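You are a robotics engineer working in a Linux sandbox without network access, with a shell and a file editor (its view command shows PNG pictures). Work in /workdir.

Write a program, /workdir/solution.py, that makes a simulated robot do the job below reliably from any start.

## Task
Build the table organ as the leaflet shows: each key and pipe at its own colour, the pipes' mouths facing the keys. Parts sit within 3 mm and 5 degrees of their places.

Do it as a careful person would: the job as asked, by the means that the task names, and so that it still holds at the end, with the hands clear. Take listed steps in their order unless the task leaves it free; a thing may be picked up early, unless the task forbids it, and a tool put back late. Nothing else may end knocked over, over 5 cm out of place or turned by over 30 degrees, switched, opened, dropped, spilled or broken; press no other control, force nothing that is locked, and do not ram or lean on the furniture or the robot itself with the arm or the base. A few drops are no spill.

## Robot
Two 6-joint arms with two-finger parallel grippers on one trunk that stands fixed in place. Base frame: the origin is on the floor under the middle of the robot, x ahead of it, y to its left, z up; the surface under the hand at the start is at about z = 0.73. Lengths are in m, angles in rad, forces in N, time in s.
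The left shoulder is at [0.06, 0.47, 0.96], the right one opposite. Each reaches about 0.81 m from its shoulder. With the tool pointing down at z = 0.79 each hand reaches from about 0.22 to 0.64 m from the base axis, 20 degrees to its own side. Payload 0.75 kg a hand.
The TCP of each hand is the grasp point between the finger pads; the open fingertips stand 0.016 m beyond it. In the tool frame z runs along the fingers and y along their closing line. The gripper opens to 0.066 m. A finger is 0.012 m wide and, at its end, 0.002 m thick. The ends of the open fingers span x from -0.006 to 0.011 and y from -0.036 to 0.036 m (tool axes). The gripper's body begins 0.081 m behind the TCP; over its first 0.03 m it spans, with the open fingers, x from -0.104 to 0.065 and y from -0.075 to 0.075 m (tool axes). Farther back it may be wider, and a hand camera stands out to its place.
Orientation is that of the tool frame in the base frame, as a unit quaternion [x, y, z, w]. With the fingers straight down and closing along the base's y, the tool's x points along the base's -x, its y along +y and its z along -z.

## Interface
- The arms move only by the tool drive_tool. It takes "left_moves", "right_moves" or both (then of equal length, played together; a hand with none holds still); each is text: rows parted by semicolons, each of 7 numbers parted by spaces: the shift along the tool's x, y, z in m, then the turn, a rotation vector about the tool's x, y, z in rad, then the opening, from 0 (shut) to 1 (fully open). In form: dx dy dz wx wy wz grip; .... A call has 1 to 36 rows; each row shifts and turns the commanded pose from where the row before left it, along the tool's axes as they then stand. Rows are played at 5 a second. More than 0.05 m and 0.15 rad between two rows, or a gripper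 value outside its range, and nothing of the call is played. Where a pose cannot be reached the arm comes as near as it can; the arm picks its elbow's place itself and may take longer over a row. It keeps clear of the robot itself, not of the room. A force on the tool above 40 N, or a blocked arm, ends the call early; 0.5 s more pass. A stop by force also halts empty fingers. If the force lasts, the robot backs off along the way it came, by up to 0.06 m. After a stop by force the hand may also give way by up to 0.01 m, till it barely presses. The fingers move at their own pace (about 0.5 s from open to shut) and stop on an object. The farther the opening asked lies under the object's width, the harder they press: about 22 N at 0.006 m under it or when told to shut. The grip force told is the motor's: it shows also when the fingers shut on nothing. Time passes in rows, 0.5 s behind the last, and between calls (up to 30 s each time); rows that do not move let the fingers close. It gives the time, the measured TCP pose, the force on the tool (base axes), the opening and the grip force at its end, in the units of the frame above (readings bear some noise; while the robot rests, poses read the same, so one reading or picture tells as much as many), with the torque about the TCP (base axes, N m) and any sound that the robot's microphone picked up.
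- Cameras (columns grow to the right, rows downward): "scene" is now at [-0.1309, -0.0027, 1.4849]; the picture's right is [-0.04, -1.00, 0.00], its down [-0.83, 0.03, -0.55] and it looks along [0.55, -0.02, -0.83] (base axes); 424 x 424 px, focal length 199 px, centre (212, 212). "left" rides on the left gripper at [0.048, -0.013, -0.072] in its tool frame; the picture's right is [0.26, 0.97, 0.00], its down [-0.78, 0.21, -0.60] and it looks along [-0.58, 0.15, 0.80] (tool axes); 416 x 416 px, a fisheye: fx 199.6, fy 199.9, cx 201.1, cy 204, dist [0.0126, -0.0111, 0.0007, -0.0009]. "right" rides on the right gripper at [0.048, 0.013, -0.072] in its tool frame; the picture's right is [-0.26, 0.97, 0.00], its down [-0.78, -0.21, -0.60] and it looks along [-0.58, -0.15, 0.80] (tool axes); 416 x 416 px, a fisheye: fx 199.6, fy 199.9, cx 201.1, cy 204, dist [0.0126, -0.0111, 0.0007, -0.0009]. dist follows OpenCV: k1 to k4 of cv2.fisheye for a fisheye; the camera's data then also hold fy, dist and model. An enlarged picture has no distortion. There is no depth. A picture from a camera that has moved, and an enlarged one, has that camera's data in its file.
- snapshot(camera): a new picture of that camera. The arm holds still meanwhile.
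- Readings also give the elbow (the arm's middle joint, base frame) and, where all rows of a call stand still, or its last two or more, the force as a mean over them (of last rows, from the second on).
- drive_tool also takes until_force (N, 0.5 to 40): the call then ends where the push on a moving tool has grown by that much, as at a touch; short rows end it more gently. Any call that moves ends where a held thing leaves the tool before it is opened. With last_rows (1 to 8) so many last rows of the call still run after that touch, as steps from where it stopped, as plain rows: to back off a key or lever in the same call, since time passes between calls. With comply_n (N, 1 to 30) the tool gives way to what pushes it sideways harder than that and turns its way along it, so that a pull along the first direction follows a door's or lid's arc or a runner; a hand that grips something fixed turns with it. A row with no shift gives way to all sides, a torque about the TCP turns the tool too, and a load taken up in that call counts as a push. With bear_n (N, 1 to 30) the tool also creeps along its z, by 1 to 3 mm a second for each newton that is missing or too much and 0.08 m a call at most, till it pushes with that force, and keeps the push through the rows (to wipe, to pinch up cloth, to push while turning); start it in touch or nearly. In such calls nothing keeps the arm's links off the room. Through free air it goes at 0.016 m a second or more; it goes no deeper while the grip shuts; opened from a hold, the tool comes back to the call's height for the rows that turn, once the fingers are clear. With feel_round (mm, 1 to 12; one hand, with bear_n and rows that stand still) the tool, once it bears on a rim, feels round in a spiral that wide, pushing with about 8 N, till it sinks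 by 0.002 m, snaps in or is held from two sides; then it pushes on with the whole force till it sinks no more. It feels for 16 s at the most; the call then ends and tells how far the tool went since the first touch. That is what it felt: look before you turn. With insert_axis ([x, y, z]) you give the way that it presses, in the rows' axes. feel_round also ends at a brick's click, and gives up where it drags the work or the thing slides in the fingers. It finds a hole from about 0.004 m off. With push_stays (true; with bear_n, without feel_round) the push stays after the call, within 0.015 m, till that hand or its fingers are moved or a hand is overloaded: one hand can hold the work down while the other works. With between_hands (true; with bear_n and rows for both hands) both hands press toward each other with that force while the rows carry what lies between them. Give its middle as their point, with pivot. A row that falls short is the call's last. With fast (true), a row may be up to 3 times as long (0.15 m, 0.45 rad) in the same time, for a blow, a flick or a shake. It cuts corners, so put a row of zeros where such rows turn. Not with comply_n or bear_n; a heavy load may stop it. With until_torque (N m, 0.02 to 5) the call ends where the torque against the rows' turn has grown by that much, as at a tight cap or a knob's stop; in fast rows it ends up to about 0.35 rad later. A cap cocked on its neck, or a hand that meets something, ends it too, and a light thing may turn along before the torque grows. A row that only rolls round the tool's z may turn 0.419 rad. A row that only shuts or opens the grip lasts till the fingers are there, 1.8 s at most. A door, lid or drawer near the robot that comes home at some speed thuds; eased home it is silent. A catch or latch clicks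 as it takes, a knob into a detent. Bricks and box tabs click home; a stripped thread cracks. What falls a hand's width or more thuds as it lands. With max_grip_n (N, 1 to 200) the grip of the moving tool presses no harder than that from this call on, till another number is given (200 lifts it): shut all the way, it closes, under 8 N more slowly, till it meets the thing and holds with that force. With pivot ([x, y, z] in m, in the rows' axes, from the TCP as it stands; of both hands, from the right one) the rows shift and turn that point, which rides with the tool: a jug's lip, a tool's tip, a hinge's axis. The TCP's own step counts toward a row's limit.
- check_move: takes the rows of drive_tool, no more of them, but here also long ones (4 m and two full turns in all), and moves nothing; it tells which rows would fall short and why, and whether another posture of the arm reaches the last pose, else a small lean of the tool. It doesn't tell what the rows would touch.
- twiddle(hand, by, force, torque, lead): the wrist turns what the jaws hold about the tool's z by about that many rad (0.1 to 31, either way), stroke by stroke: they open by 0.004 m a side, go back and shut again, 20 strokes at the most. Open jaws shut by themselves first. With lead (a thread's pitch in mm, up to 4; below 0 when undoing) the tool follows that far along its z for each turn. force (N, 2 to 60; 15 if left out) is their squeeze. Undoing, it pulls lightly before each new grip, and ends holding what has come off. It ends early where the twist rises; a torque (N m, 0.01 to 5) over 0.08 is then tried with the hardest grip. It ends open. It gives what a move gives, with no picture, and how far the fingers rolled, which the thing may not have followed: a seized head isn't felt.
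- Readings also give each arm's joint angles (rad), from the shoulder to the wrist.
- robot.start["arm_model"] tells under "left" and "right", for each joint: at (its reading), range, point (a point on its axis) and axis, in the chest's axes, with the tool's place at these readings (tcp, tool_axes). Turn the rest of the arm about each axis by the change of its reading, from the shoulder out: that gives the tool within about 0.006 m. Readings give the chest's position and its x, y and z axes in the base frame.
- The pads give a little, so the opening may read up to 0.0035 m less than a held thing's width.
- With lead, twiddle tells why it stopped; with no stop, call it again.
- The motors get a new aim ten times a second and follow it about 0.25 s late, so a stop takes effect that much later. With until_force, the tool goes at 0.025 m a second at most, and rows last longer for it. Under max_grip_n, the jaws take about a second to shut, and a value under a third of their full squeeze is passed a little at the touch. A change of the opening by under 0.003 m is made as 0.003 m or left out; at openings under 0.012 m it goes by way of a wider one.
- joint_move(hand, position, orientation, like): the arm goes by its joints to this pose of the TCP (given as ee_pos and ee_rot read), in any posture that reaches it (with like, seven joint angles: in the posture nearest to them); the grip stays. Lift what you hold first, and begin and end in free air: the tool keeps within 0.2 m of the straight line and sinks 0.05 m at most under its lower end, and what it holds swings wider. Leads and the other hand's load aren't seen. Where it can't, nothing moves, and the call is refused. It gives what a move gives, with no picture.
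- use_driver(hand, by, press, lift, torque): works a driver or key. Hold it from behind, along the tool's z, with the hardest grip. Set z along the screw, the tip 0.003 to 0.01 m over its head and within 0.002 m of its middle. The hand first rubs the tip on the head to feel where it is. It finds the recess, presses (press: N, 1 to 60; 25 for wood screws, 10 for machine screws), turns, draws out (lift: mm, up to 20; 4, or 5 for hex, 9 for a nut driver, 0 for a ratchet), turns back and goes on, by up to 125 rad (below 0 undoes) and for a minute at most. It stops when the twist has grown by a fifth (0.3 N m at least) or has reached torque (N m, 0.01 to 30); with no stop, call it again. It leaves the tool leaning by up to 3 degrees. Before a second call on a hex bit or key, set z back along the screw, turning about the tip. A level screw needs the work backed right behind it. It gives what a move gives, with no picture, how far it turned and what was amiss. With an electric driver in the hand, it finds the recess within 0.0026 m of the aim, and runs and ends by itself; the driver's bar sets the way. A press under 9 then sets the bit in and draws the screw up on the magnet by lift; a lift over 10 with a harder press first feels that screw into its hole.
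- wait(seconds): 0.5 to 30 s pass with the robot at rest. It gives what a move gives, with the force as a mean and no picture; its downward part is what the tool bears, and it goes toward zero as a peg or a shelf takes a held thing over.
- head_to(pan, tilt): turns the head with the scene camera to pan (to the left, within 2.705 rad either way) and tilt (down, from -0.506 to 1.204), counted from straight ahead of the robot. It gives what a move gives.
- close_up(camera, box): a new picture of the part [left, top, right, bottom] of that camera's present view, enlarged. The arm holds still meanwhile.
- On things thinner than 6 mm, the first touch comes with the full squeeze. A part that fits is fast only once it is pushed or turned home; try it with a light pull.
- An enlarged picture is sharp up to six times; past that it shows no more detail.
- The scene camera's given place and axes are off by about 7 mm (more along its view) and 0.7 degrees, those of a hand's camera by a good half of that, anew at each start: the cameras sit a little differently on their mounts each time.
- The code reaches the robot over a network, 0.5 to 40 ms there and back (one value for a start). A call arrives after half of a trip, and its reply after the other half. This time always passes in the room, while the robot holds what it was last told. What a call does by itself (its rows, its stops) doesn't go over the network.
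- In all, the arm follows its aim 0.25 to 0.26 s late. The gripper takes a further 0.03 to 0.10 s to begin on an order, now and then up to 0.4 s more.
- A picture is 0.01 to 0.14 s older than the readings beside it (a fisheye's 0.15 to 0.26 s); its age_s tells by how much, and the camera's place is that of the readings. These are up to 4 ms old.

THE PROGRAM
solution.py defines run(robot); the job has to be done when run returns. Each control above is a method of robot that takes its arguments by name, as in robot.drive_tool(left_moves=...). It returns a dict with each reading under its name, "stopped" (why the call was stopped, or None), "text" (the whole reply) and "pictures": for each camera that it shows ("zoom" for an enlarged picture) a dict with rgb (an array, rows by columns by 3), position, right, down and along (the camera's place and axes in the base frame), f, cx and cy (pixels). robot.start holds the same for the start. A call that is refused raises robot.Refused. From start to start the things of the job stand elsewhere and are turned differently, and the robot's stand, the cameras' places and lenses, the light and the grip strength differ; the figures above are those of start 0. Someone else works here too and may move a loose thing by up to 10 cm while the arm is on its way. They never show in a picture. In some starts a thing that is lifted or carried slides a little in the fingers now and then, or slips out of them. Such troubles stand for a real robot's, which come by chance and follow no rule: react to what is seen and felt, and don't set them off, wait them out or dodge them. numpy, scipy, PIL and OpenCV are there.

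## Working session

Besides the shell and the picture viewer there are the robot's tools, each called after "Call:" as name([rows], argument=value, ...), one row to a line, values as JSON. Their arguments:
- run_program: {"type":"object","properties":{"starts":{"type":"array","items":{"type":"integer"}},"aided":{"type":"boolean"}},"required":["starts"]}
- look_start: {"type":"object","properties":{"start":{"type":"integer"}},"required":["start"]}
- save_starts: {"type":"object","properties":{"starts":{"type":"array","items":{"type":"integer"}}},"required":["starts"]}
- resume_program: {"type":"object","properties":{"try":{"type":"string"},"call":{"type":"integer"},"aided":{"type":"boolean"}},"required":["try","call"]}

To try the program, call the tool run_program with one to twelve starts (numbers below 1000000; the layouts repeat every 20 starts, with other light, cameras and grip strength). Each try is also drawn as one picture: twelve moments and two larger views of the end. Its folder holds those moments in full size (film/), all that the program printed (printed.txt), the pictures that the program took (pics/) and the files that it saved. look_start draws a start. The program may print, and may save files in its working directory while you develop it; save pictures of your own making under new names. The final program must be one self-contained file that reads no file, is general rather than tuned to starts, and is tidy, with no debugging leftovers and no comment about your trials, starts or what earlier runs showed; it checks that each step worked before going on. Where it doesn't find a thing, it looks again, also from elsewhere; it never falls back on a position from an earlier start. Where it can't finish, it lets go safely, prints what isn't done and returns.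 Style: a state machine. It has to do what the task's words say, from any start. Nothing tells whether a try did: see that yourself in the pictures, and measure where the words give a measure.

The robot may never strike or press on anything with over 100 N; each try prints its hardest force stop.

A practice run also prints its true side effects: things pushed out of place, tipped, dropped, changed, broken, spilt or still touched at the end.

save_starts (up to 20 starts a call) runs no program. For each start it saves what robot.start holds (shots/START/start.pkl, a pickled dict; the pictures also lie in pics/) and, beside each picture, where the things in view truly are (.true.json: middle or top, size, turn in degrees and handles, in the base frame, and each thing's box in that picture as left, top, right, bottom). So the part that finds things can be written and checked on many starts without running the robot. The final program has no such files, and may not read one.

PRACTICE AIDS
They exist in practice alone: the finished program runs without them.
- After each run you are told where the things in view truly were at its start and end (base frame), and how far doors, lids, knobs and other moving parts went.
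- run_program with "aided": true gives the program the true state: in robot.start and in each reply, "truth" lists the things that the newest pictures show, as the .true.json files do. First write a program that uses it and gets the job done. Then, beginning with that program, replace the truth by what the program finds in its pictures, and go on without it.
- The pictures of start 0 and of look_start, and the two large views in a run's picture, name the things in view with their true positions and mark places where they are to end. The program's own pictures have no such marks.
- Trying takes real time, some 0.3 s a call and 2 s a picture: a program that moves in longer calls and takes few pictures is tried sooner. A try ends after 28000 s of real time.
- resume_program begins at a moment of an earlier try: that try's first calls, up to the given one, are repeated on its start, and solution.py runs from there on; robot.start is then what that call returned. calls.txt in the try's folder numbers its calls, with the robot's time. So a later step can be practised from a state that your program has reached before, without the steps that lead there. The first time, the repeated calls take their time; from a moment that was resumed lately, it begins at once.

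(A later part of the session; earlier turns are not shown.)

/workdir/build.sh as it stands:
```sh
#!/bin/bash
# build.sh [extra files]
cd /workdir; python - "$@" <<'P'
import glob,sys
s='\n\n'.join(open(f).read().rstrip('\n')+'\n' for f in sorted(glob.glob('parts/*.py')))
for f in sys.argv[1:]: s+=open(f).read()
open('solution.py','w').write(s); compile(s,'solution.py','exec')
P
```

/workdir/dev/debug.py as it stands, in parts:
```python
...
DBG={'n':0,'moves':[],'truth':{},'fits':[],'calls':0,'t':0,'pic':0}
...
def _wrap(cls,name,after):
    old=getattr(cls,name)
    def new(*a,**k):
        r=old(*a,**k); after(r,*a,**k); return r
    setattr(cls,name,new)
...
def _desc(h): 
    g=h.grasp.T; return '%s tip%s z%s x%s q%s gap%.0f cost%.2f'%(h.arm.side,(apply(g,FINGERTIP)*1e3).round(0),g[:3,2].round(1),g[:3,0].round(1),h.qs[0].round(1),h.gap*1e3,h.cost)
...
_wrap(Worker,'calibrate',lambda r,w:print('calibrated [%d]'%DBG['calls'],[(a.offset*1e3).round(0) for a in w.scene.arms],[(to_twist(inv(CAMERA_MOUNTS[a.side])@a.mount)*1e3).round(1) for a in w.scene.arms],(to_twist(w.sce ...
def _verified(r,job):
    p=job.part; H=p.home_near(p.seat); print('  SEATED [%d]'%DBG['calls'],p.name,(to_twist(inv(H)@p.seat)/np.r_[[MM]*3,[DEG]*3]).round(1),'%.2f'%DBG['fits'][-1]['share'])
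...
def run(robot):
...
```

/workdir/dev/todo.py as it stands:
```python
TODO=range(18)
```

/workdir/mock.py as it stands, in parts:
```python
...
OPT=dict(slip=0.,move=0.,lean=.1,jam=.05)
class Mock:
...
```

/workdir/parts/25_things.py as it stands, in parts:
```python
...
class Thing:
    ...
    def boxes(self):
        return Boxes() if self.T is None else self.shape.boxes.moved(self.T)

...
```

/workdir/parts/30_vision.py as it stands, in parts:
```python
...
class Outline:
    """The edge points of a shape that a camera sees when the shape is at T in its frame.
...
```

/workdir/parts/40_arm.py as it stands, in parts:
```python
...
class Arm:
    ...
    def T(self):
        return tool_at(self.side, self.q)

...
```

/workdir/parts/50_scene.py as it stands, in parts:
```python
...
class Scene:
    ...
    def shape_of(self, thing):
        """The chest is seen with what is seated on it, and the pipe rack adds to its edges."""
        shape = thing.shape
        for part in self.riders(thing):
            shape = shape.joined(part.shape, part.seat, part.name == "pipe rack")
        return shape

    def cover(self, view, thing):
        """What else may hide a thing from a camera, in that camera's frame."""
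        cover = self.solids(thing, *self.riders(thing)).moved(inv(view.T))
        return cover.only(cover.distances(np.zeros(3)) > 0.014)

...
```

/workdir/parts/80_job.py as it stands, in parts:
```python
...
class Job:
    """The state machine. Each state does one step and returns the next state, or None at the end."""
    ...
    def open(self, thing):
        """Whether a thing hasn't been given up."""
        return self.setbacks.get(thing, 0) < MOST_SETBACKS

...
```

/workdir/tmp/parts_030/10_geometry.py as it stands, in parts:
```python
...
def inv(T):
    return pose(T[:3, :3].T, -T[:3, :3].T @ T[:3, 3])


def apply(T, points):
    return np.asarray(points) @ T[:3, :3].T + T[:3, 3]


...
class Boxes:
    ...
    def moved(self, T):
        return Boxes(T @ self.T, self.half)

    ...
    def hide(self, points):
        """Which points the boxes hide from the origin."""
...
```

```bash
cd /workdir && cat parts/40_arm.py parts/00_head.py
```

```text
# ---------------------------------------------------------------- moving an arm

READING_STEP = 2 * np.pi / 4096
FRICTION = np.array([1.5, 1.1, 2.0, 3.0, 6.0, 3.0]) * 1e-3
FRICTION_PER_LOAD = np.array([0, 1.7, 1.6, 0, 0, 0]) * 1e-3
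SAG_PER_LOAD = np.array([0, 2.95, 1.8, 0, 5.0, 0]) * 1e-3
LONGEST_MOVE = np.array([0.7, 0.7, 0.7, 1.0, 0.9, 1.8])
STRAIGHT_WRIST = 0.15
STRAIGHT_ELBOW = 0.25
FOLDED = (-0.6, 1.9, 0.0, 1.2, 0.0)


class Trouble(Exception):
    """A step didn't work."""


def allowed(q, margin=0.0):
    return bool((q > LOWEST - margin).all() and (q < HIGHEST + margin).all())


def partway(a, b, t):
    """Joint angles between two others, kept off the straight wrist, where a pose doesn't tell the two rolls apart."""
    q = a + (b - a) * t
    q[4] = np.copysign(max(abs(q[4]), STRAIGHT_WRIST), q[4])
    return q


def gravity_load(side, q):
    """Rough torques (N m) that the arm's weight puts on its joints."""
    shoulder, (elbow, wrist, T) = shoulder_of(side), chain(side, q)
    across, forearm = Rz(SIDES[side] * q[0]) @ Y, (wrist - elbow) / FOREARM
    roll = SIDES[side] * forearm
    pitch = Rotation.from_rotvec(q[3] * roll).apply(across)
    joints = ((shoulder, Z), (shoulder, across), (elbow, across), (wrist, roll), (wrist, pitch), (wrist, SIDES[side] * T[:3, 2]))
    weights = ((1, 10, (shoulder + elbow) / 2), (2, 8, (elbow + wrist) / 2), (5, 9, apply(T, (-0.02, 0, -0.12))))
    return np.array([sum(w * np.cross(axis, Z) @ (centre - point) for last, w, centre in weights if j <= last)
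                     for j, (point, axis) in enumerate(joints)])


def limb_box(a, b):
    return Boxes([pose(Rotation.align_vectors([b - a], [Z])[0].as_matrix(), (a + b) / 2)],
                 [(0.85 * LIMB_RADIUS, 0.85 * LIMB_RADIUS, np.linalg.norm(b - a) / 2)])


def arm_boxes(side, q, opening):
    elbow, wrist, T = chain(side, q)
    return (HAND_BODY + finger_boxes(opening)).moved(T) + limb_box(shoulder_of(side), elbow) + limb_box(elbow, wrist)


def arm_room(side, q, points, obstacles, limit):
    """The clearance of the forearm and of points that ride with the tool, also from each other."""
    elbow, wrist, T = chain(side, q)
    bones, along = np.linspace(elbow, wrist, 11), (wrist - elbow) / FOREARM
    outer = apply(T, points[points[:, 2] > -0.146]) - elbow
    aside = np.linalg.norm(outer - np.clip(outer @ along, 0, FOREARM - 0.04)[:, None] * along, axis=1)
    return min(obstacles.clearance(apply(T, points), limit), obstacles.clearance(bones, limit + LIMB_RADIUS) - LIMB_RADIUS,
               3 * (aside.min() - LIMB_RADIUS))


class Arm:
    """One arm. Its joint angles q are the readings plus the calibrated offsets."""

    def __init__(self, robot, side):
        self.robot, self.side = robot, side
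        self.mount = CAMERA_MOUNTS[side]
        self.offset, self.trim = np.zeros(6), np.zeros((2, 6))
        self.read = self.command = np.array(robot.start[side + "_joint angles"])[JOINTS] + READING_STEP / 2
        self.opening = self.width = robot.start[side + "_gripper_width"]
        self.way, self.settled = np.zeros(6), True
        self.part = self.grasp = self.planned = None
        self.learnt_at = self.read

    @property
    def q(self):
        return self.read + self.offset

    @property
    def T(self):
        return tool_at(self.side, self.q)

    def boxes(self):
        return arm_boxes(self.side, self.q, self.width)

    def points(self):
        """Points of the hand and of what it holds, in the tool frame."""
        load = [apply(inv(self.grasp), self.part.surface)] if self.part else []
        return np.vstack([HAND_POINTS, finger_points(self.width)] + load)

    def note(self, reply):
        self.read = np.array(reply[self.side + "_joint angles"])[JOINTS] + READING_STEP / 2
        self.width = reply[self.side + "_gripper_width"]
        if self.part:
            self.part.T = self.T @ inv(self.grasp)

    def nearby(self, T, like):
        return [q for q in postures(self.side, T) if np.abs(q - like).max() < 1.3 and allowed(q, RESERVE)]

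    def solve(self, T, like=None):
        """The joint angles for T that are nearest to like, or to the present ones."""
        like = self.q if like is None else like
        found = self.nearby(T, like)
        if not found:
            raise Trouble(f"the {self.side} arm can't reach there")
        return min(found, key=lambda q: np.abs(q - like).sum())

    def aim(self, q, way):
        """The command that brings the joints to rest at q when each arrives in its direction way."""
        load = gravity_load(self.side, q)
        lead = way * (FRICTION + FRICTION_PER_LOAD * np.abs(load)) - SAG_PER_LOAD * load
        command = q - self.offset + lead + self.trim[(way > 0).astype(int), range(6)]
        return np.clip(command, LOWEST - 1.3 * RESERVE, HIGHEST + 1.3 * RESERVE)

    def move(self, q, way=None, splits=4):
        """One move by the joints, toward q. If it is refused, it is made in halves, and a short one as a row."""
        before = self.q
        way = np.where(q > before, 1.0, -1.0) if way is None else way
        command = self.aim(q, way)
        T = tool_at(self.side, command)
        try:
            reply = self.robot.joint_move(hand=self.side, position=T[:3, 3].tolist(), like=np.insert(command, 2, 0).tolist(),
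                                          orientation=Rotation.from_matrix(T[:3, :3]).as_quat().tolist())
        except self.robot.Refused as refusal:
            if np.abs(q - before).max() < 0.15:
                self.drive([command])
            elif splits:
                self.move(partway(before, q, 0.5), splits=splits - 1)
                self.move(q, way, splits - 1)
            else:
                raise Trouble(f"a move of the {self.side} arm was refused: {refusal}")
        else:
            self.arrive(reply, command)
        self.way = way
        if np.abs(q - self.q).max() > 0.08:
            raise Trouble(f"the {self.side} arm fell short")

    def arrive(self, reply, command):
        self.note(reply)
        self.command, self.settled = self.read if reply["stopped"] else command, False
        if reply["stopped"]:
            raise Trouble(f"the {self.side} arm was stopped: {reply['stopped']}")

    def unlock(self):
        """Frees an elbow that has passed through its straight posture, which only one long move does."""
        if self.q[2] < STRAIGHT_ELBOW:
            self.move(np.r_[self.q[0], FOLDED], splits=0)

    def settle(self):
        if not self.settled:
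            self.note(self.robot.wait(seconds=0.5))
            self.settled = True

    def step(self, q, way=None):
        """Moves to q and comes to rest. What a joint misses by is learnt for its next move in that direction."""
        before = self.q
        self.move(q, way)
        self.settle()
        learn = np.flatnonzero(self.way * (self.q - before) > (3e-3 if way is None else -1e-3))
        gain = 0.5 if np.abs(q - self.learnt_at).max() < 0.1 else 0.8
        self.trim[(self.way[learn] > 0).astype(int), learn] += gain * (q - self.q)[learn]
        self.trim, self.learnt_at = np.clip(self.trim, -0.02, 0.02), q

    def follow(self, path):
        for q in path:
            start = self.q
            count = max(1, int(np.ceil(np.abs((q - start) / LONGEST_MOVE).max())))
            for k in range(1, count):
                self.move(partway(start, q, k / count))
            self.move(q)

    def way_between(self, start, end):
        """The direction in which each joint turns, all in all, when the tool goes from start to end."""
        q = self.solve(start)
        return np.where(self.solve(end, q) > q, 1.0, -1.0)

    def approach(self, T, direction, way):
        """Comes to T with every joint arriving in its direction way, which makes small corrections exact."""
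        q = self.solve(T)
        behind = way * (q - self.q)
        if (behind < np.where(way == self.way, -0.4e-3, 2e-3)).any():
            self.move(self.solve(shift(*-0.004 * direction) @ T, q) - 4e-3 * way)
        self.step(q, way)

    def drive(self, commands):
        """Plays rows through the given joint commands."""
        poses = [tool_at(self.side, self.command)]
        for T in (tool_at(self.side, c) for c in commands):
            last, count = poses[-1], int(max(np.array(apart(poses[-1], T)) / (0.04, 0.12))) + 1
            poses += [between(last, T, k / count) for k in range(1, count + 1)]
        grip = min(self.opening / FULL_OPENING, 1)
        rows = [" ".join(f"{v:.6f}" for v in (*to_twist(inv(A) @ B), grip)) for A, B in zip(poses, poses[1:])]
        self.arrive(self.robot.drive_tool(**{self.side + "_moves": "; ".join(rows)}), commands[-1])

    def glide(self, goal, pace=0.012, way=None):
        """A straight move of the tool to goal, by at most pace a row."""
        start, q = self.T, self.q
        distance, angle = apart(start, goal)
        count = int(np.clip(np.ceil(max(distance / pace, angle / 0.08)), 1, 30))
        path = [q] + [q := self.solve(between(start, goal, k / count), q) for k in range(1, count + 1)]
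        ways = [np.where(b > a, 1.0, -1.0) if way is None else way for a, b in zip(path, path[1:])]
        self.way = ways[-1]
        self.drive([self.aim(q, w) for q, w in zip(path, ways[:1] + ways)])

    def feel_in(self):
        """Presses the held part down and feels round until it sinks."""
        reply = self.robot.drive_tool(**{self.side + "_moves": "0 0 0 0 0 0 0; 0 0 0 0 0 0 0"}, bear_n=10, feel_round=3,
                                      insert_axis=(-Z @ self.T[:3, :3]).tolist())
        self.note(reply)
        if reply["stopped"]:
            self.command = self.read
        self.drive([self.aim(self.solve(raised(self.T, -0.002)), self.way)] * 2)

    def grip(self, opening):
        self.opening = min(opening, FULL_OPENING)
        self.drive([self.command] * 2)
"""Builds the table organ in the leaflet's order: keys, key rail, pipe rack, tall pipes, short pipes.

The head camera finds the parts. The hand cameras measure each part against the fingers and against
the chest, so that the soft arms are steered by what is seen. The job runs as a state machine.
"""
from copy import copy
from functools import cache
from itertools import permutations, product

import cv2
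import numpy as np
from scipy.optimize import least_squares
from scipy.spatial.transform import Rotation
```

```bash
cd /workdir && ./build.sh && cat mall.sh && (OMP_NUM_THREADS=1 timeout 560 python mock.py lean=0.3 2:1 8:1 12:1 > tmp/m1.txt 2>&1 & OMP_NUM_THREADS=1 timeout 560 python mock.py slip=0.1 move=0.1 lean=0.2 13:2 7:2 9:2 > tmp/m2.txt 2>&1; wait); cut -c1-400 tmp/m1.txt tmp/m2.txt
```

```text
#!/bin/bash
# mall.sh seed [opts]: all layouts in the mock
cd /workdir; export OMP_NUM_THREADS=1; s=$1; shift
python mock.py "$@" $(for n in 9 0 4 7 10 1 2 3 5 6; do echo $n:$s; done) > tmp/ma.txt 2>&1 &
python mock.py "$@" $(for n in 11 12 16 14 18 8 13 15 17 19; do echo $n:$s; done) > tmp/mb.txt 2>&1; wait
cat tmp/ma.txt tmp/mb.txt | sed "s/can't be taken to its place as it is h[a-z]*/NOWAY/g; s/pull \[[^]]*\]/pull/g" | cut -c1-250
2:1 OK calls 1278 73s swaps 10 aside 1 [] {"the red key can't be taken to its place as it is he": 1} 
8:1 OK calls 1065 81s swaps 7 aside 0 [] {} 
12:1 OK calls 1337 68s swaps 10 aside 0 [] {} 
13:2 FAIL ['red key', 'orange key'] calls 1704 98s swaps 12 aside 0 ['moved pink key', 'slip red key', 'slip red key', 'slip orange key'] {'no hand can reach the red key.': 6, "the orange key isn't to be seen.": 7} 
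7:2 FAIL ['orange key', 'yellow key'] calls 1744 91s swaps 10 aside 1 ['moved orange key', 'slip orange key', 'slip yellow key', 'slip teal key'] {'no hand can reach the orange key.': 7, "the yellow key isn't to be seen.": 7} 
9:2 OK calls 1300 212s swaps 6 aside 4 ['moved pink key', 'pull [-201.   57.]', 'pull [-201.   57.]', 'slip pipe rack', 'pull [-201.   57.]', 'pull [-201.   57.]', 'slip red key', 'slip orange key'] {"the pink key can't be taken to its place as it is h": 1} 
```

```bash
cd /workdir && sed -n 1,110p mock.py | cut -c1-260; head -40 tmp/mock_13_2.txt | cut -c1-200
```

```text
# kinematic stand-in for the robot: python mock.py [-v] [slip=p] [move=p] layout[:seed]...
exec(open('f2.py').read().split("if __name__")[0])
import io,contextlib,traceback
FRICTION=FRICTION*0; FRICTION_PER_LOAD=FRICTION*0; SAG_PER_LOAD=FRICTION*0; READING_STEP=0
OPT=dict(slip=0.,move=0.,lean=.1,jam=.05)
class Mock:
    class Refused(Exception): pass
    def __init__(s,n,seed):
        s.rng=np.random.default_rng(seed*100+n); w=world(n); s.W=w.scene; s.start=w.robot.start; s.calls=0; s.hits={}; s.events=[]
        s.q={a:np.array(s.start[a+'_joint angles'])[JOINTS] for a in SIDES}; s.w={a:.066 for a in SIDES}; s.held={a:None for a in SIDES}
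        s.T={t.name:t for t in [s.W.chest,s.W.stand]+s.W.parts}; s.moved=False; s.order=[]
        for p in s.W.parts:
            while p.T is None: s.scatter(p,np.array([.4,-.35]),.1,True)
    def ev(s,t): s.events.append(t); print('   ## %d %s'%(s.calls,t))
    def reply(s,stopped=None):
        s.calls+=1; r={'stopped':stopped,'text':''}
        for a in SIDES: r[a+'_joint angles']=np.insert(s.q[a],2,0); r[a+'_gripper_width']=s.w[a]
        return r
    def others(s,*but): return sum((t.boxes() for t in s.T.values() if t not in but),DECK)
    def scatter(s,p,xy,sd,rest=False):
        for k in range(3000):
            r=p.rests[0] if rest or p.kind!='pipe' and s.rng.random()<.35 else p.falls[s.rng.integers(len(p.falls))]
            yaw=yaw_of(p.T)+s.rng.normal(0,.3+k/300) if p.T is not None and p.kind=='bridge' else s.rng.uniform(-4,4)
            T=flat(*xy+s.rng.normal(0,sd*(1+k/100),2),TABLE,yaw)@r.T@shift(*-p.surface.mean(0)*(r.axis is Z)); P=apply(T,p.surface)
            if P[:,0].min()>.25 and P[:,0].max()<.72 and np.abs(P[:,1]).max()<.55 and s.others(p).clearance(P)>.002 and p.shape.boxes.moved(T).clearance(apply(s.W.chest.T,s.W.chest.surface))>0: p.T=T; return
    def setq(s,a,q):
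        s.q[a]=q; T=tool_at(a,q); h=s.held[a]; o='left' if a=='right' else 'right'
        if h and h[0].name=='chest':
            c=h[0]; hd=apply(h[1],FINGERTIP); st=(apply(T,FINGERTIP)-apply(c.T,hd))*[1,1,0]; s.W.put(c,trailed(c.T,hd,st))
        elif h: h[0].T=T@inv(h[1])
        mine=[h[0]] if h else []; pts=np.vstack([HAND_POINTS,finger_points(s.w[a])])
        for t in s.T.values():
            if t in mine or t.T is None: continue
            d=min(t.boxes().clearance(apply(T,pts),.01),t.boxes().clearance(np.linspace(*chain(a,q)[:2],11),.06)-LIMB_RADIUS)
            if t.name=='chest' and s.w[a]<.0185 and not h and abs(s.w[a]-.0176)<.001: d+=.012
            if h and h[0].name!='chest' and t.name not in('chest','pipe stand','pipe rack'): d=min(d,t.boxes().clearance(apply(h[0].T,h[0].surface),.01))
            if d<-.002: s.hit(a,t.name,d)
        d=arm_room(a,q,pts,arm_boxes(o,s.q[o],s.w[o])+FIXTURES+DECK,.01)
        if d<-.002: s.hit(a,'robot',d)
    def hit(s,a,n,d):
        k=(a,n,s.calls//10)
        if k not in s.hits: s.ev('HIT %s %s %.0f'%(a,n,d*1e3))
        s.hits[k]=d
    def slip(s,a):
        h=s.held[a]
        if h and h[0].name!='chest' and not all(s.held.values()) and h[0].T[2,3]>.77 and s.rng.random()<OPT['slip'] and sum('slip' in e for e in s.events)<3:
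            s.held[a]=None; s.w[a]=0.; s.scatter(h[0],apply(h[0].T,h[0].surface).mean(0)[:2],.025); s.ev('slip '+h[0].name); print('      lies at',apply(h[0].T,h[0].surface).mean(0).round(3),'in chest',apply(inv(s.W.chest.T)@h[0].T,h[0].surface).mean(0).round(
    def joint_move(s,hand,position,orientation,like):
        a,b=s.q[hand],np.array(like)[JOINTS]
        if not s.moved and s.rng.random()<OPT['move'] and np.abs(a-b).max()>.3:
            c=[t for t in s.T.values() if getattr(t,'seat',None) is None and getattr(t,'kind','')!='pipe' and t is not s.W.stand and not any(h and h[0] is t for h in s.held.values()) and not s.W.riders(t)]
            for k in range(200 if c else 0):
                t=c[s.rng.integers(len(c))]; T=shift(*s.rng.uniform(-.07,.07,2))@t.T@flat(0,0,0,s.rng.normal(0,.2)); P=apply(T,t.surface)
                if P[:,0].min()>.25 and P[:,0].max()<.74 and (s.others(t)+sum((arm_boxes(x,s.q[x],.066) for x in SIDES),arm_boxes(hand,b,.066))).clearance(P)>.012: t.T=T; s.moved=True; s.ev('moved '+t.name); break
        for t in np.linspace(0,1,int(np.abs(b-a).max()/.08)+2)[1:]: s.setq(hand,a+t*(b-a))
        return s.reply(s.slip(hand))
    def drive_tool(s,**k):
        (a,txt),=k.items(); a=a[:-6]; T=tool_at(a,s.q[a]); rows=[np.array(r.split(),float) for r in txt.split(';')]
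        if len(rows)>36 or any(np.linalg.norm(r[:3])>.05 or np.linalg.norm(r[3:6])>.15 for r in rows): raise s.Refused('rows')
        for r in rows:
            T=T@from_twist(r[:6]); qs=postures(a,T)
            if np.abs(r[:6]).max()>1e-5: s.setq(a,min(qs,key=lambda q:np.abs(q-s.q[a]).sum()))
            s.fingers(a,r[6]*FULL_OPENING)
        return s.reply(s.slip(a) if len(rows)>2 else None)
    def fingers(s,a,w):
        T=tool_at(a,s.q[a]); h=s.held[a]
        if h and w>s.w[a]:
            s.held[a]=None; s.w[a]=w; p=h[0]
            if p.name=='chest' or any(x and x[0] is p for x in s.held.values()): return
            D=inv(s.W.chest.T)@p.T; H=p.home_near(D); m=apply(D,p.feet)-apply(H,p.feet)
            if np.abs(m[:,:2]).max()<.0025 and m[:,2].max()<.009 and apart(D,H)[1]<.2:
                p.seat=H@pose(Rx(2.2*DEG)) if p.kind=='pipe' and s.rng.random()<OPT['lean'] else H; p.T=s.W.chest.T@p.seat; s.order.append(s.W.parts.index(p)); return
            for r in p.rests*(p.kind!='pipe')+p.falls:
                F=p.T@inv(r.T)
                if tilt_of(F)<30*DEG and apply(p.T,p.surface)[:,2].min()<TABLE+.006: p.T=levelled(F,TABLE)@r.T; return
            s.scatter(p,p.T[:2,3],.02); s.ev('let fall '+p.name)
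        elif not h:
            if w<s.w[a]-1e-4 and w<.005:
                pad=apply(T,FINGERTIP-Z*.003)
                for t in s.W.parts+[s.W.chest]:
                    i=t.boxes().distances(pad).argmin()
                    if t.boxes().distances(pad)[i]<.004:
                        g=inv(t.T)@T
                        if t.name=='chest': s.w[a]=.0104
                        else:
                            g=t.squared(g); t.seat=None; ax=np.abs(g[:3,1]).argmax(); s.w[a]=(.0145 if t.kind=='key' and ax==2 else 2*t.shape.boxes.half[0][ax])-.001; t.T=T@inv(g)
                        s.held[a]=(t,g); return
            s.w[a]=w
    def wait(s,seconds): return s.reply()
    def head_to(s,**k): return s.reply()
def _hand(sc,arm):
    arm.settle(); sc.robot.calls+=1; v=copy(sc.lens[arm.side]); v.T=arm.T@arm.mount; v.cov=HAND_ERROR; return v
def _aim(sc):
    sc.lens={k:View(p,sc.white[k]) for k,p in sc.robot.start['pictures'].items()}; v=sc.head=copy(sc.lens['scene'])
    v.T=v.read=pose(np.array([[0,-1,0],[-np.sin(.9),0,-np.cos(.9)],[np.cos(.9),0,-np.sin(.9)]]).T,v.T[:3,3]); v.focal=v.focal*3.3; v.centre=np.array([636.,300.]); v.image=np.zeros((600,1272,1),'u1'); v.cov=spread(1.5,.15)
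def _measure(sc,view,thing,cov,T=None,least=.5,in_hand=False):
    R=sc.robot; T=thing.T if T is None else T; true=R.T[thing.name].T; seen=inv(view.T)@T; cov=cov if in_hand else cov+carried(view.cov,seen)
    if getattr(thing,'kind','')=='bridge': true=min((true,true@pose(Rz(np.pi))),key=lambda A:apart(A,T)[1])
    share=.95; cover=sc.cover(view,thing); shape=sc.shape_of(thing); best=min([np.eye(4)]+thing.twins,key=lambda w:apart(true@w,T)[1])
    if not np.allclose(best,np.eye(4)): true=true@best; share=.75
    line=Outline(view,shape,inv(view.T)@true,cover); n=(line.inner!=line.outer).sum(); xi=to_twist(inv(T)@true); S=np.linalg.inv(cov+spread(1,.4))
    if n<21 or xi@S@xi>30: return None
    J=edge_jacobian(view,line,inv(view.T)@true)*np.sqrt(line.weight)[:,None]
    return Fit(true@from_twist(R.rng.normal(0,[.00015]*3+[.0005]*3)),J.T@J,true,np.linalg.inv(cov+1e-14*np.eye(6)),int(n*share),n)
def _find(sc,view,thing,fallen=False):
    T=sc.robot.T[thing.name].T
    if tilt_of(T)>.5 and not fallen: return None
    if tilt_of(T)>.5 and thing.twins and sc.robot.rng.random()<.4:
        ok=[T@w for w in thing.twins if abs((T@w)[2,2]-T[2,2])<.1]; T=ok[sc.robot.rng.integers(len(ok))]
    f=_measure(sc,view,thing,ROUGHLY,T)
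   ## 7 moved pink key
[63] red key: right tip[ 0. 32.  6.] z[ 0.  -0.2 -1. ] q[0.3 0.9 1.1 0.  1.3 0. ] gap16 cost0.12
   ## 79 slip red key
      lies at [ 0.527 -0.343  0.74 ] in chest [ 0.287  0.066 -0.056] axes [[0.0, 0.0, -1.0], [-1.0, 0.1, 0.0], [0.1, 1.0, 0.0]]
Setback: the right arm was stopped: left the tool.
[88] red key: right tip[ 4. 10.  7.] z[ 1.  -0.2  0. ] q[0.2 0.9 1.2 0.1 1.2 0.3] gap16 cost0.01
  next right tip[  4. -10.   7.] z[1.  0.2 0. ] q[ 0.5  0.4  1.7  1.3  0.9 -0.1] gap14 cost0.26 | left tip[ 0. 32.  5.] z[ 0.  0. -1.] q[ 0.9  0.8  0.9 -2.6 -1.2  0.5] gap14 cost0.00
  next left tip[-0. 32.  4.] z[-0. -0. -1.] q[0.8 0.9 0.9 0.  1.3 0.8] gap9 cost0.38
   ## 137 slip red key
      lies at [0.613 0.016 0.74 ] in chest [-0.072  0.152 -0.056] axes [[-0.0, -0.0, 1.0], [0.2, -1.0, 0.0], [1.0, 0.2, 0.0]]
Setback: the left arm was stopped: left the tool.
Setback: no hand can reach the red key.
Setback: no hand can reach the red key.
Setback: no hand can reach the red key.
Setback: no hand can reach the red key.
Setback: no hand can reach the red key.
Setback: no hand can reach the red key.
[159] orange key: right tip[ 0. 10.  7.] z[ 0.  -0.4 -0.9] q[0.2 0.6 1.9 0.  1.1 0. ] gap16 cost0.11
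  next right tip[ 0. 10.  7.] z[-0.  -0.4 -0.9] q[ 1.3  0.6  1.1  2.4 -1.1  0.1] gap14 cost0.44 | left tip[  0. -32.   7.] z[ 0.   0.6 -0.8] q[0.7 0.1 2.1 1.3 0.5 0.6] gap14 cost0.00
   ## 180 slip orange key
      lies at [0.347 0.049 0.74 ] in chest [-0.105 -0.114 -0.056] axes [[-1.0, 0.3, 0.0], [-0.3, -1.0, 0.0], [0.0, 0.0, 1.0]]
Setback: the right arm was stopped: left the tool.
Setback: the orange key isn't to be seen.
Setback: the orange key isn't to be seen.
Setback: the orange key isn't to be seen.
Setback: the orange key isn't to be seen.
Setback: the orange key isn't to be seen.
Setback: the orange key isn't to be seen.
Setback: the orange key isn't to be seen.
[669] yellow key: right tip[ 0. 10.  7.] z[ 0.   0.4 -0.9] q[-0.   0.9  1.2 -0.3  1.3  2.4] gap16 cost0.10
  next right tip[-0. 10.  7.] z[ 0.   0.4 -0.9] q[ 1.   0.9  1.1 -0.4  1.   1.2] gap9 cost0.30
[713] green key: right tip[  0. -32.   5.] z[ 0.  0. -1.] q[0.6 0.5 2.1 0.  0.6 0.6] gap7 cost0.46
  next right tip[ -0. -32.   4.] z[ 0. -0. -1.] q[ 0.9  0.8  1.1 -0.   1.2  0.9] gap9 cost0.38
[760] teal key: right tip[ 0. 10.  5.] z[ 0.  0. -1.] q[-0.1  0.5  1.9  0.   0.7  0. ] gap16 cost0.05
  next right tip[-0. 10.  4.] z[ 0. -0. -1.] q[0.8 0.8 1.1 0.  1.2 0.8] gap9 cost0.41
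[802] blue key: right tip[ 0. 10.  5.] z[ 0.  0. -1.] q[0.2 0.7 1.7 0.  0.8 0.2] gap16 cost0.05
  next right tip[ 0. 10.  4.] z[ 0.  0. -1.] q[ 0.8  0.7  1.3 -0.   1.1  0.8] gap9 cost0.45
[843] purple key: right tip[ 0. 10.  5.] z[ 0.  0. -1.] q[0.4 0.4 2.3 0.  0.5 0.3] gap16 cost0.10
  next right tip[-0. 10.  5.] z[-0.  0. -1.] q[0.7 0.7 1.4 0.  1.1 0.7] gap9 cost0.39
[885] pink key: right tip[ 0. 10.  6.] z[ 0.   0.2 -1. ] q[ 0.3  0.9  1.2  0.   0.8 -0. ] gap16 cost0.06
```

```bash
cd /workdir && sed -n 105,114p mock.py | cut -c1-260; grep -n "##\|lies\|Setback" tmp/mock_7_2.txt | head -30 | cut -c1-200; cat > tmp/d1.py <<'E'
src=open('mock.py').read().split("def trial")[0]
exec(src)
OPT.update(slip=.1,move=.1,lean=.2)
import sys
R=Mock(13,2); J=Job(R)
old=Job.count
def c(j,t):
    old(j,t)
    if "isn't to be seen" in str(t):
        sc=j.scene; p=j.part; v=sc.head; T=R.T[p.name].T
        print(T[:3,3],p.handled,p.not_at)
        line=Outline(v,sc.shape_of(p),inv(v.T)@T,sc.cover(v,p)); print((line.inner!=line.outer).sum())
        for t in [sc.chest,sc.stand]+sc.parts:
            if t.T is not None and t is not p: print(t.name,t.T[:3,3].round(3),t.boxes().moved(inv(v.T)).hide(apply(inv(v.T)@T,p.surface)).mean())
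        sys.exit()
Job.count=c
J.run()
E
OMP_NUM_THREADS=1 python tmp/d1.py 2>&1 | tail -22 | cut -c1-200
```

```text
def _find(sc,view,thing,fallen=False):
    T=sc.robot.T[thing.name].T
    if tilt_of(T)>.5 and not fallen: return None
    if tilt_of(T)>.5 and thing.twins and sc.robot.rng.random()<.4:
        ok=[T@w for w in thing.twins if abs((T@w)[2,2]-T[2,2])<.1]; T=ok[sc.robot.rng.integers(len(ok))]
    f=_measure(sc,view,thing,ROUGHLY,T)
    if f: f.share=.9
    return f
def _offsets(sc,sights,head=None):
    if head: sc.calibrated=True; sc.chest.T=sc.robot.W.chest.T.copy()
1:   ## 30 moved orange key
7:   ## 158 slip orange key
8:      lies at [0.405 0.031 0.74 ] in chest [-0.057 -0.102 -0.056] axes [[-1.0, -0.1, 0.0], [0.1, -1.0, 0.0], [0.0, 0.0, 1.0]]
9:Setback: the right arm was stopped: left the tool.
10:Setback: no hand can reach the orange key.
11:Setback: no hand can reach the orange key.
12:Setback: no hand can reach the orange key.
13:Setback: no hand can reach the orange key.
14:Setback: no hand can reach the orange key.
15:Setback: no hand can reach the orange key.
16:Setback: no hand can reach the orange key.
19:   ## 206 slip yellow key
20:      lies at [ 0.342 -0.013  0.74 ] in chest [-0.013 -0.165 -0.056] axes [[-0.0, 0.0, -1.0], [-0.3, -0.9, 0.0], [-0.9, 0.3, 0.0]]
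21:Setback: the right arm was stopped: left the tool.
22:Setback: the yellow key isn't to be seen.
23:Setback: the yellow key isn't to be seen.
24:Setback: the yellow key isn't to be seen.
25:Setback: the yellow key isn't to be seen.
26:Setback: the yellow key isn't to be seen.
27:Setback: the yellow key isn't to be seen.
28:Setback: the yellow key isn't to be seen.
33:   ## 666 slip teal key
34:      lies at [ 0.395 -0.093  0.74 ] in chest [ 0.067 -0.112 -0.056] axes [[0.9, 0.4, 0.0], [-0.4, 0.9, 0.0], [0.0, 0.0, 1.0]]
35:Setback: the right arm was stopped: left the tool.
37:   ## 703 aside
63:Setback: the red pipe doesn't sit right.
70:Setback: the blue pipe doesn't sit right.
71:Setback: the blue pipe doesn't sit right.
78:Setback: the purple pipe doesn't sit right.
Setback: the orange key isn't to be seen.
[0.34465963 0.03951994 0.73      ] True []
16
chest [ 0.461 -0.056  0.796] 0.0
pipe stand [0.54  0.285 0.73 ] 0.0
red key [0.62  0.007 0.74 ] 0.0
yellow key [ 0.547 -0.533  0.73 ] 0.0
green key [ 0.382 -0.277  0.73 ] 0.0
teal key [ 0.438 -0.516  0.73 ] 0.0
blue key [ 0.483 -0.387  0.73 ] 0.0
purple key [ 0.325 -0.347  0.73 ] 0.0
pink key [ 0.602 -0.311  0.73 ] 0.0
key rail [ 0.275 -0.03   0.73 ] 0.0
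pipe rack [ 0.335 -0.059  0.73 ] 0.8787878787878788
red pipe [0.586 0.276 0.736] 0.0
orange pipe [0.534 0.38  0.736] 0.0
yellow pipe [0.612 0.224 0.736] 0.0
green pipe [0.56  0.328 0.736] 0.0
teal pipe [0.494 0.295 0.736] 0.0
blue pipe [0.546 0.19  0.736] 0.0
purple pipe [0.468 0.346 0.736] 0.0
pink pipe [0.52  0.243 0.736] 0.0
```

```bash
cd /workdir && python - <<'E'
s=open('dev/debug.py').read()
s=s.replace("def _verified(r,job):","_wrap(Worker,'straighten',lambda r,w,h,p:print('  straightened [%d]'%DBG['calls'],p.name,_desc(h)))\ndef _verified(r,job):")
open('dev/debug.py','w').write(s)
E
./build.sh dev/debug.py dev/todo.py && python -c "import solution" && cp -r parts tmp/parts_031
```

```text
(no output)
```

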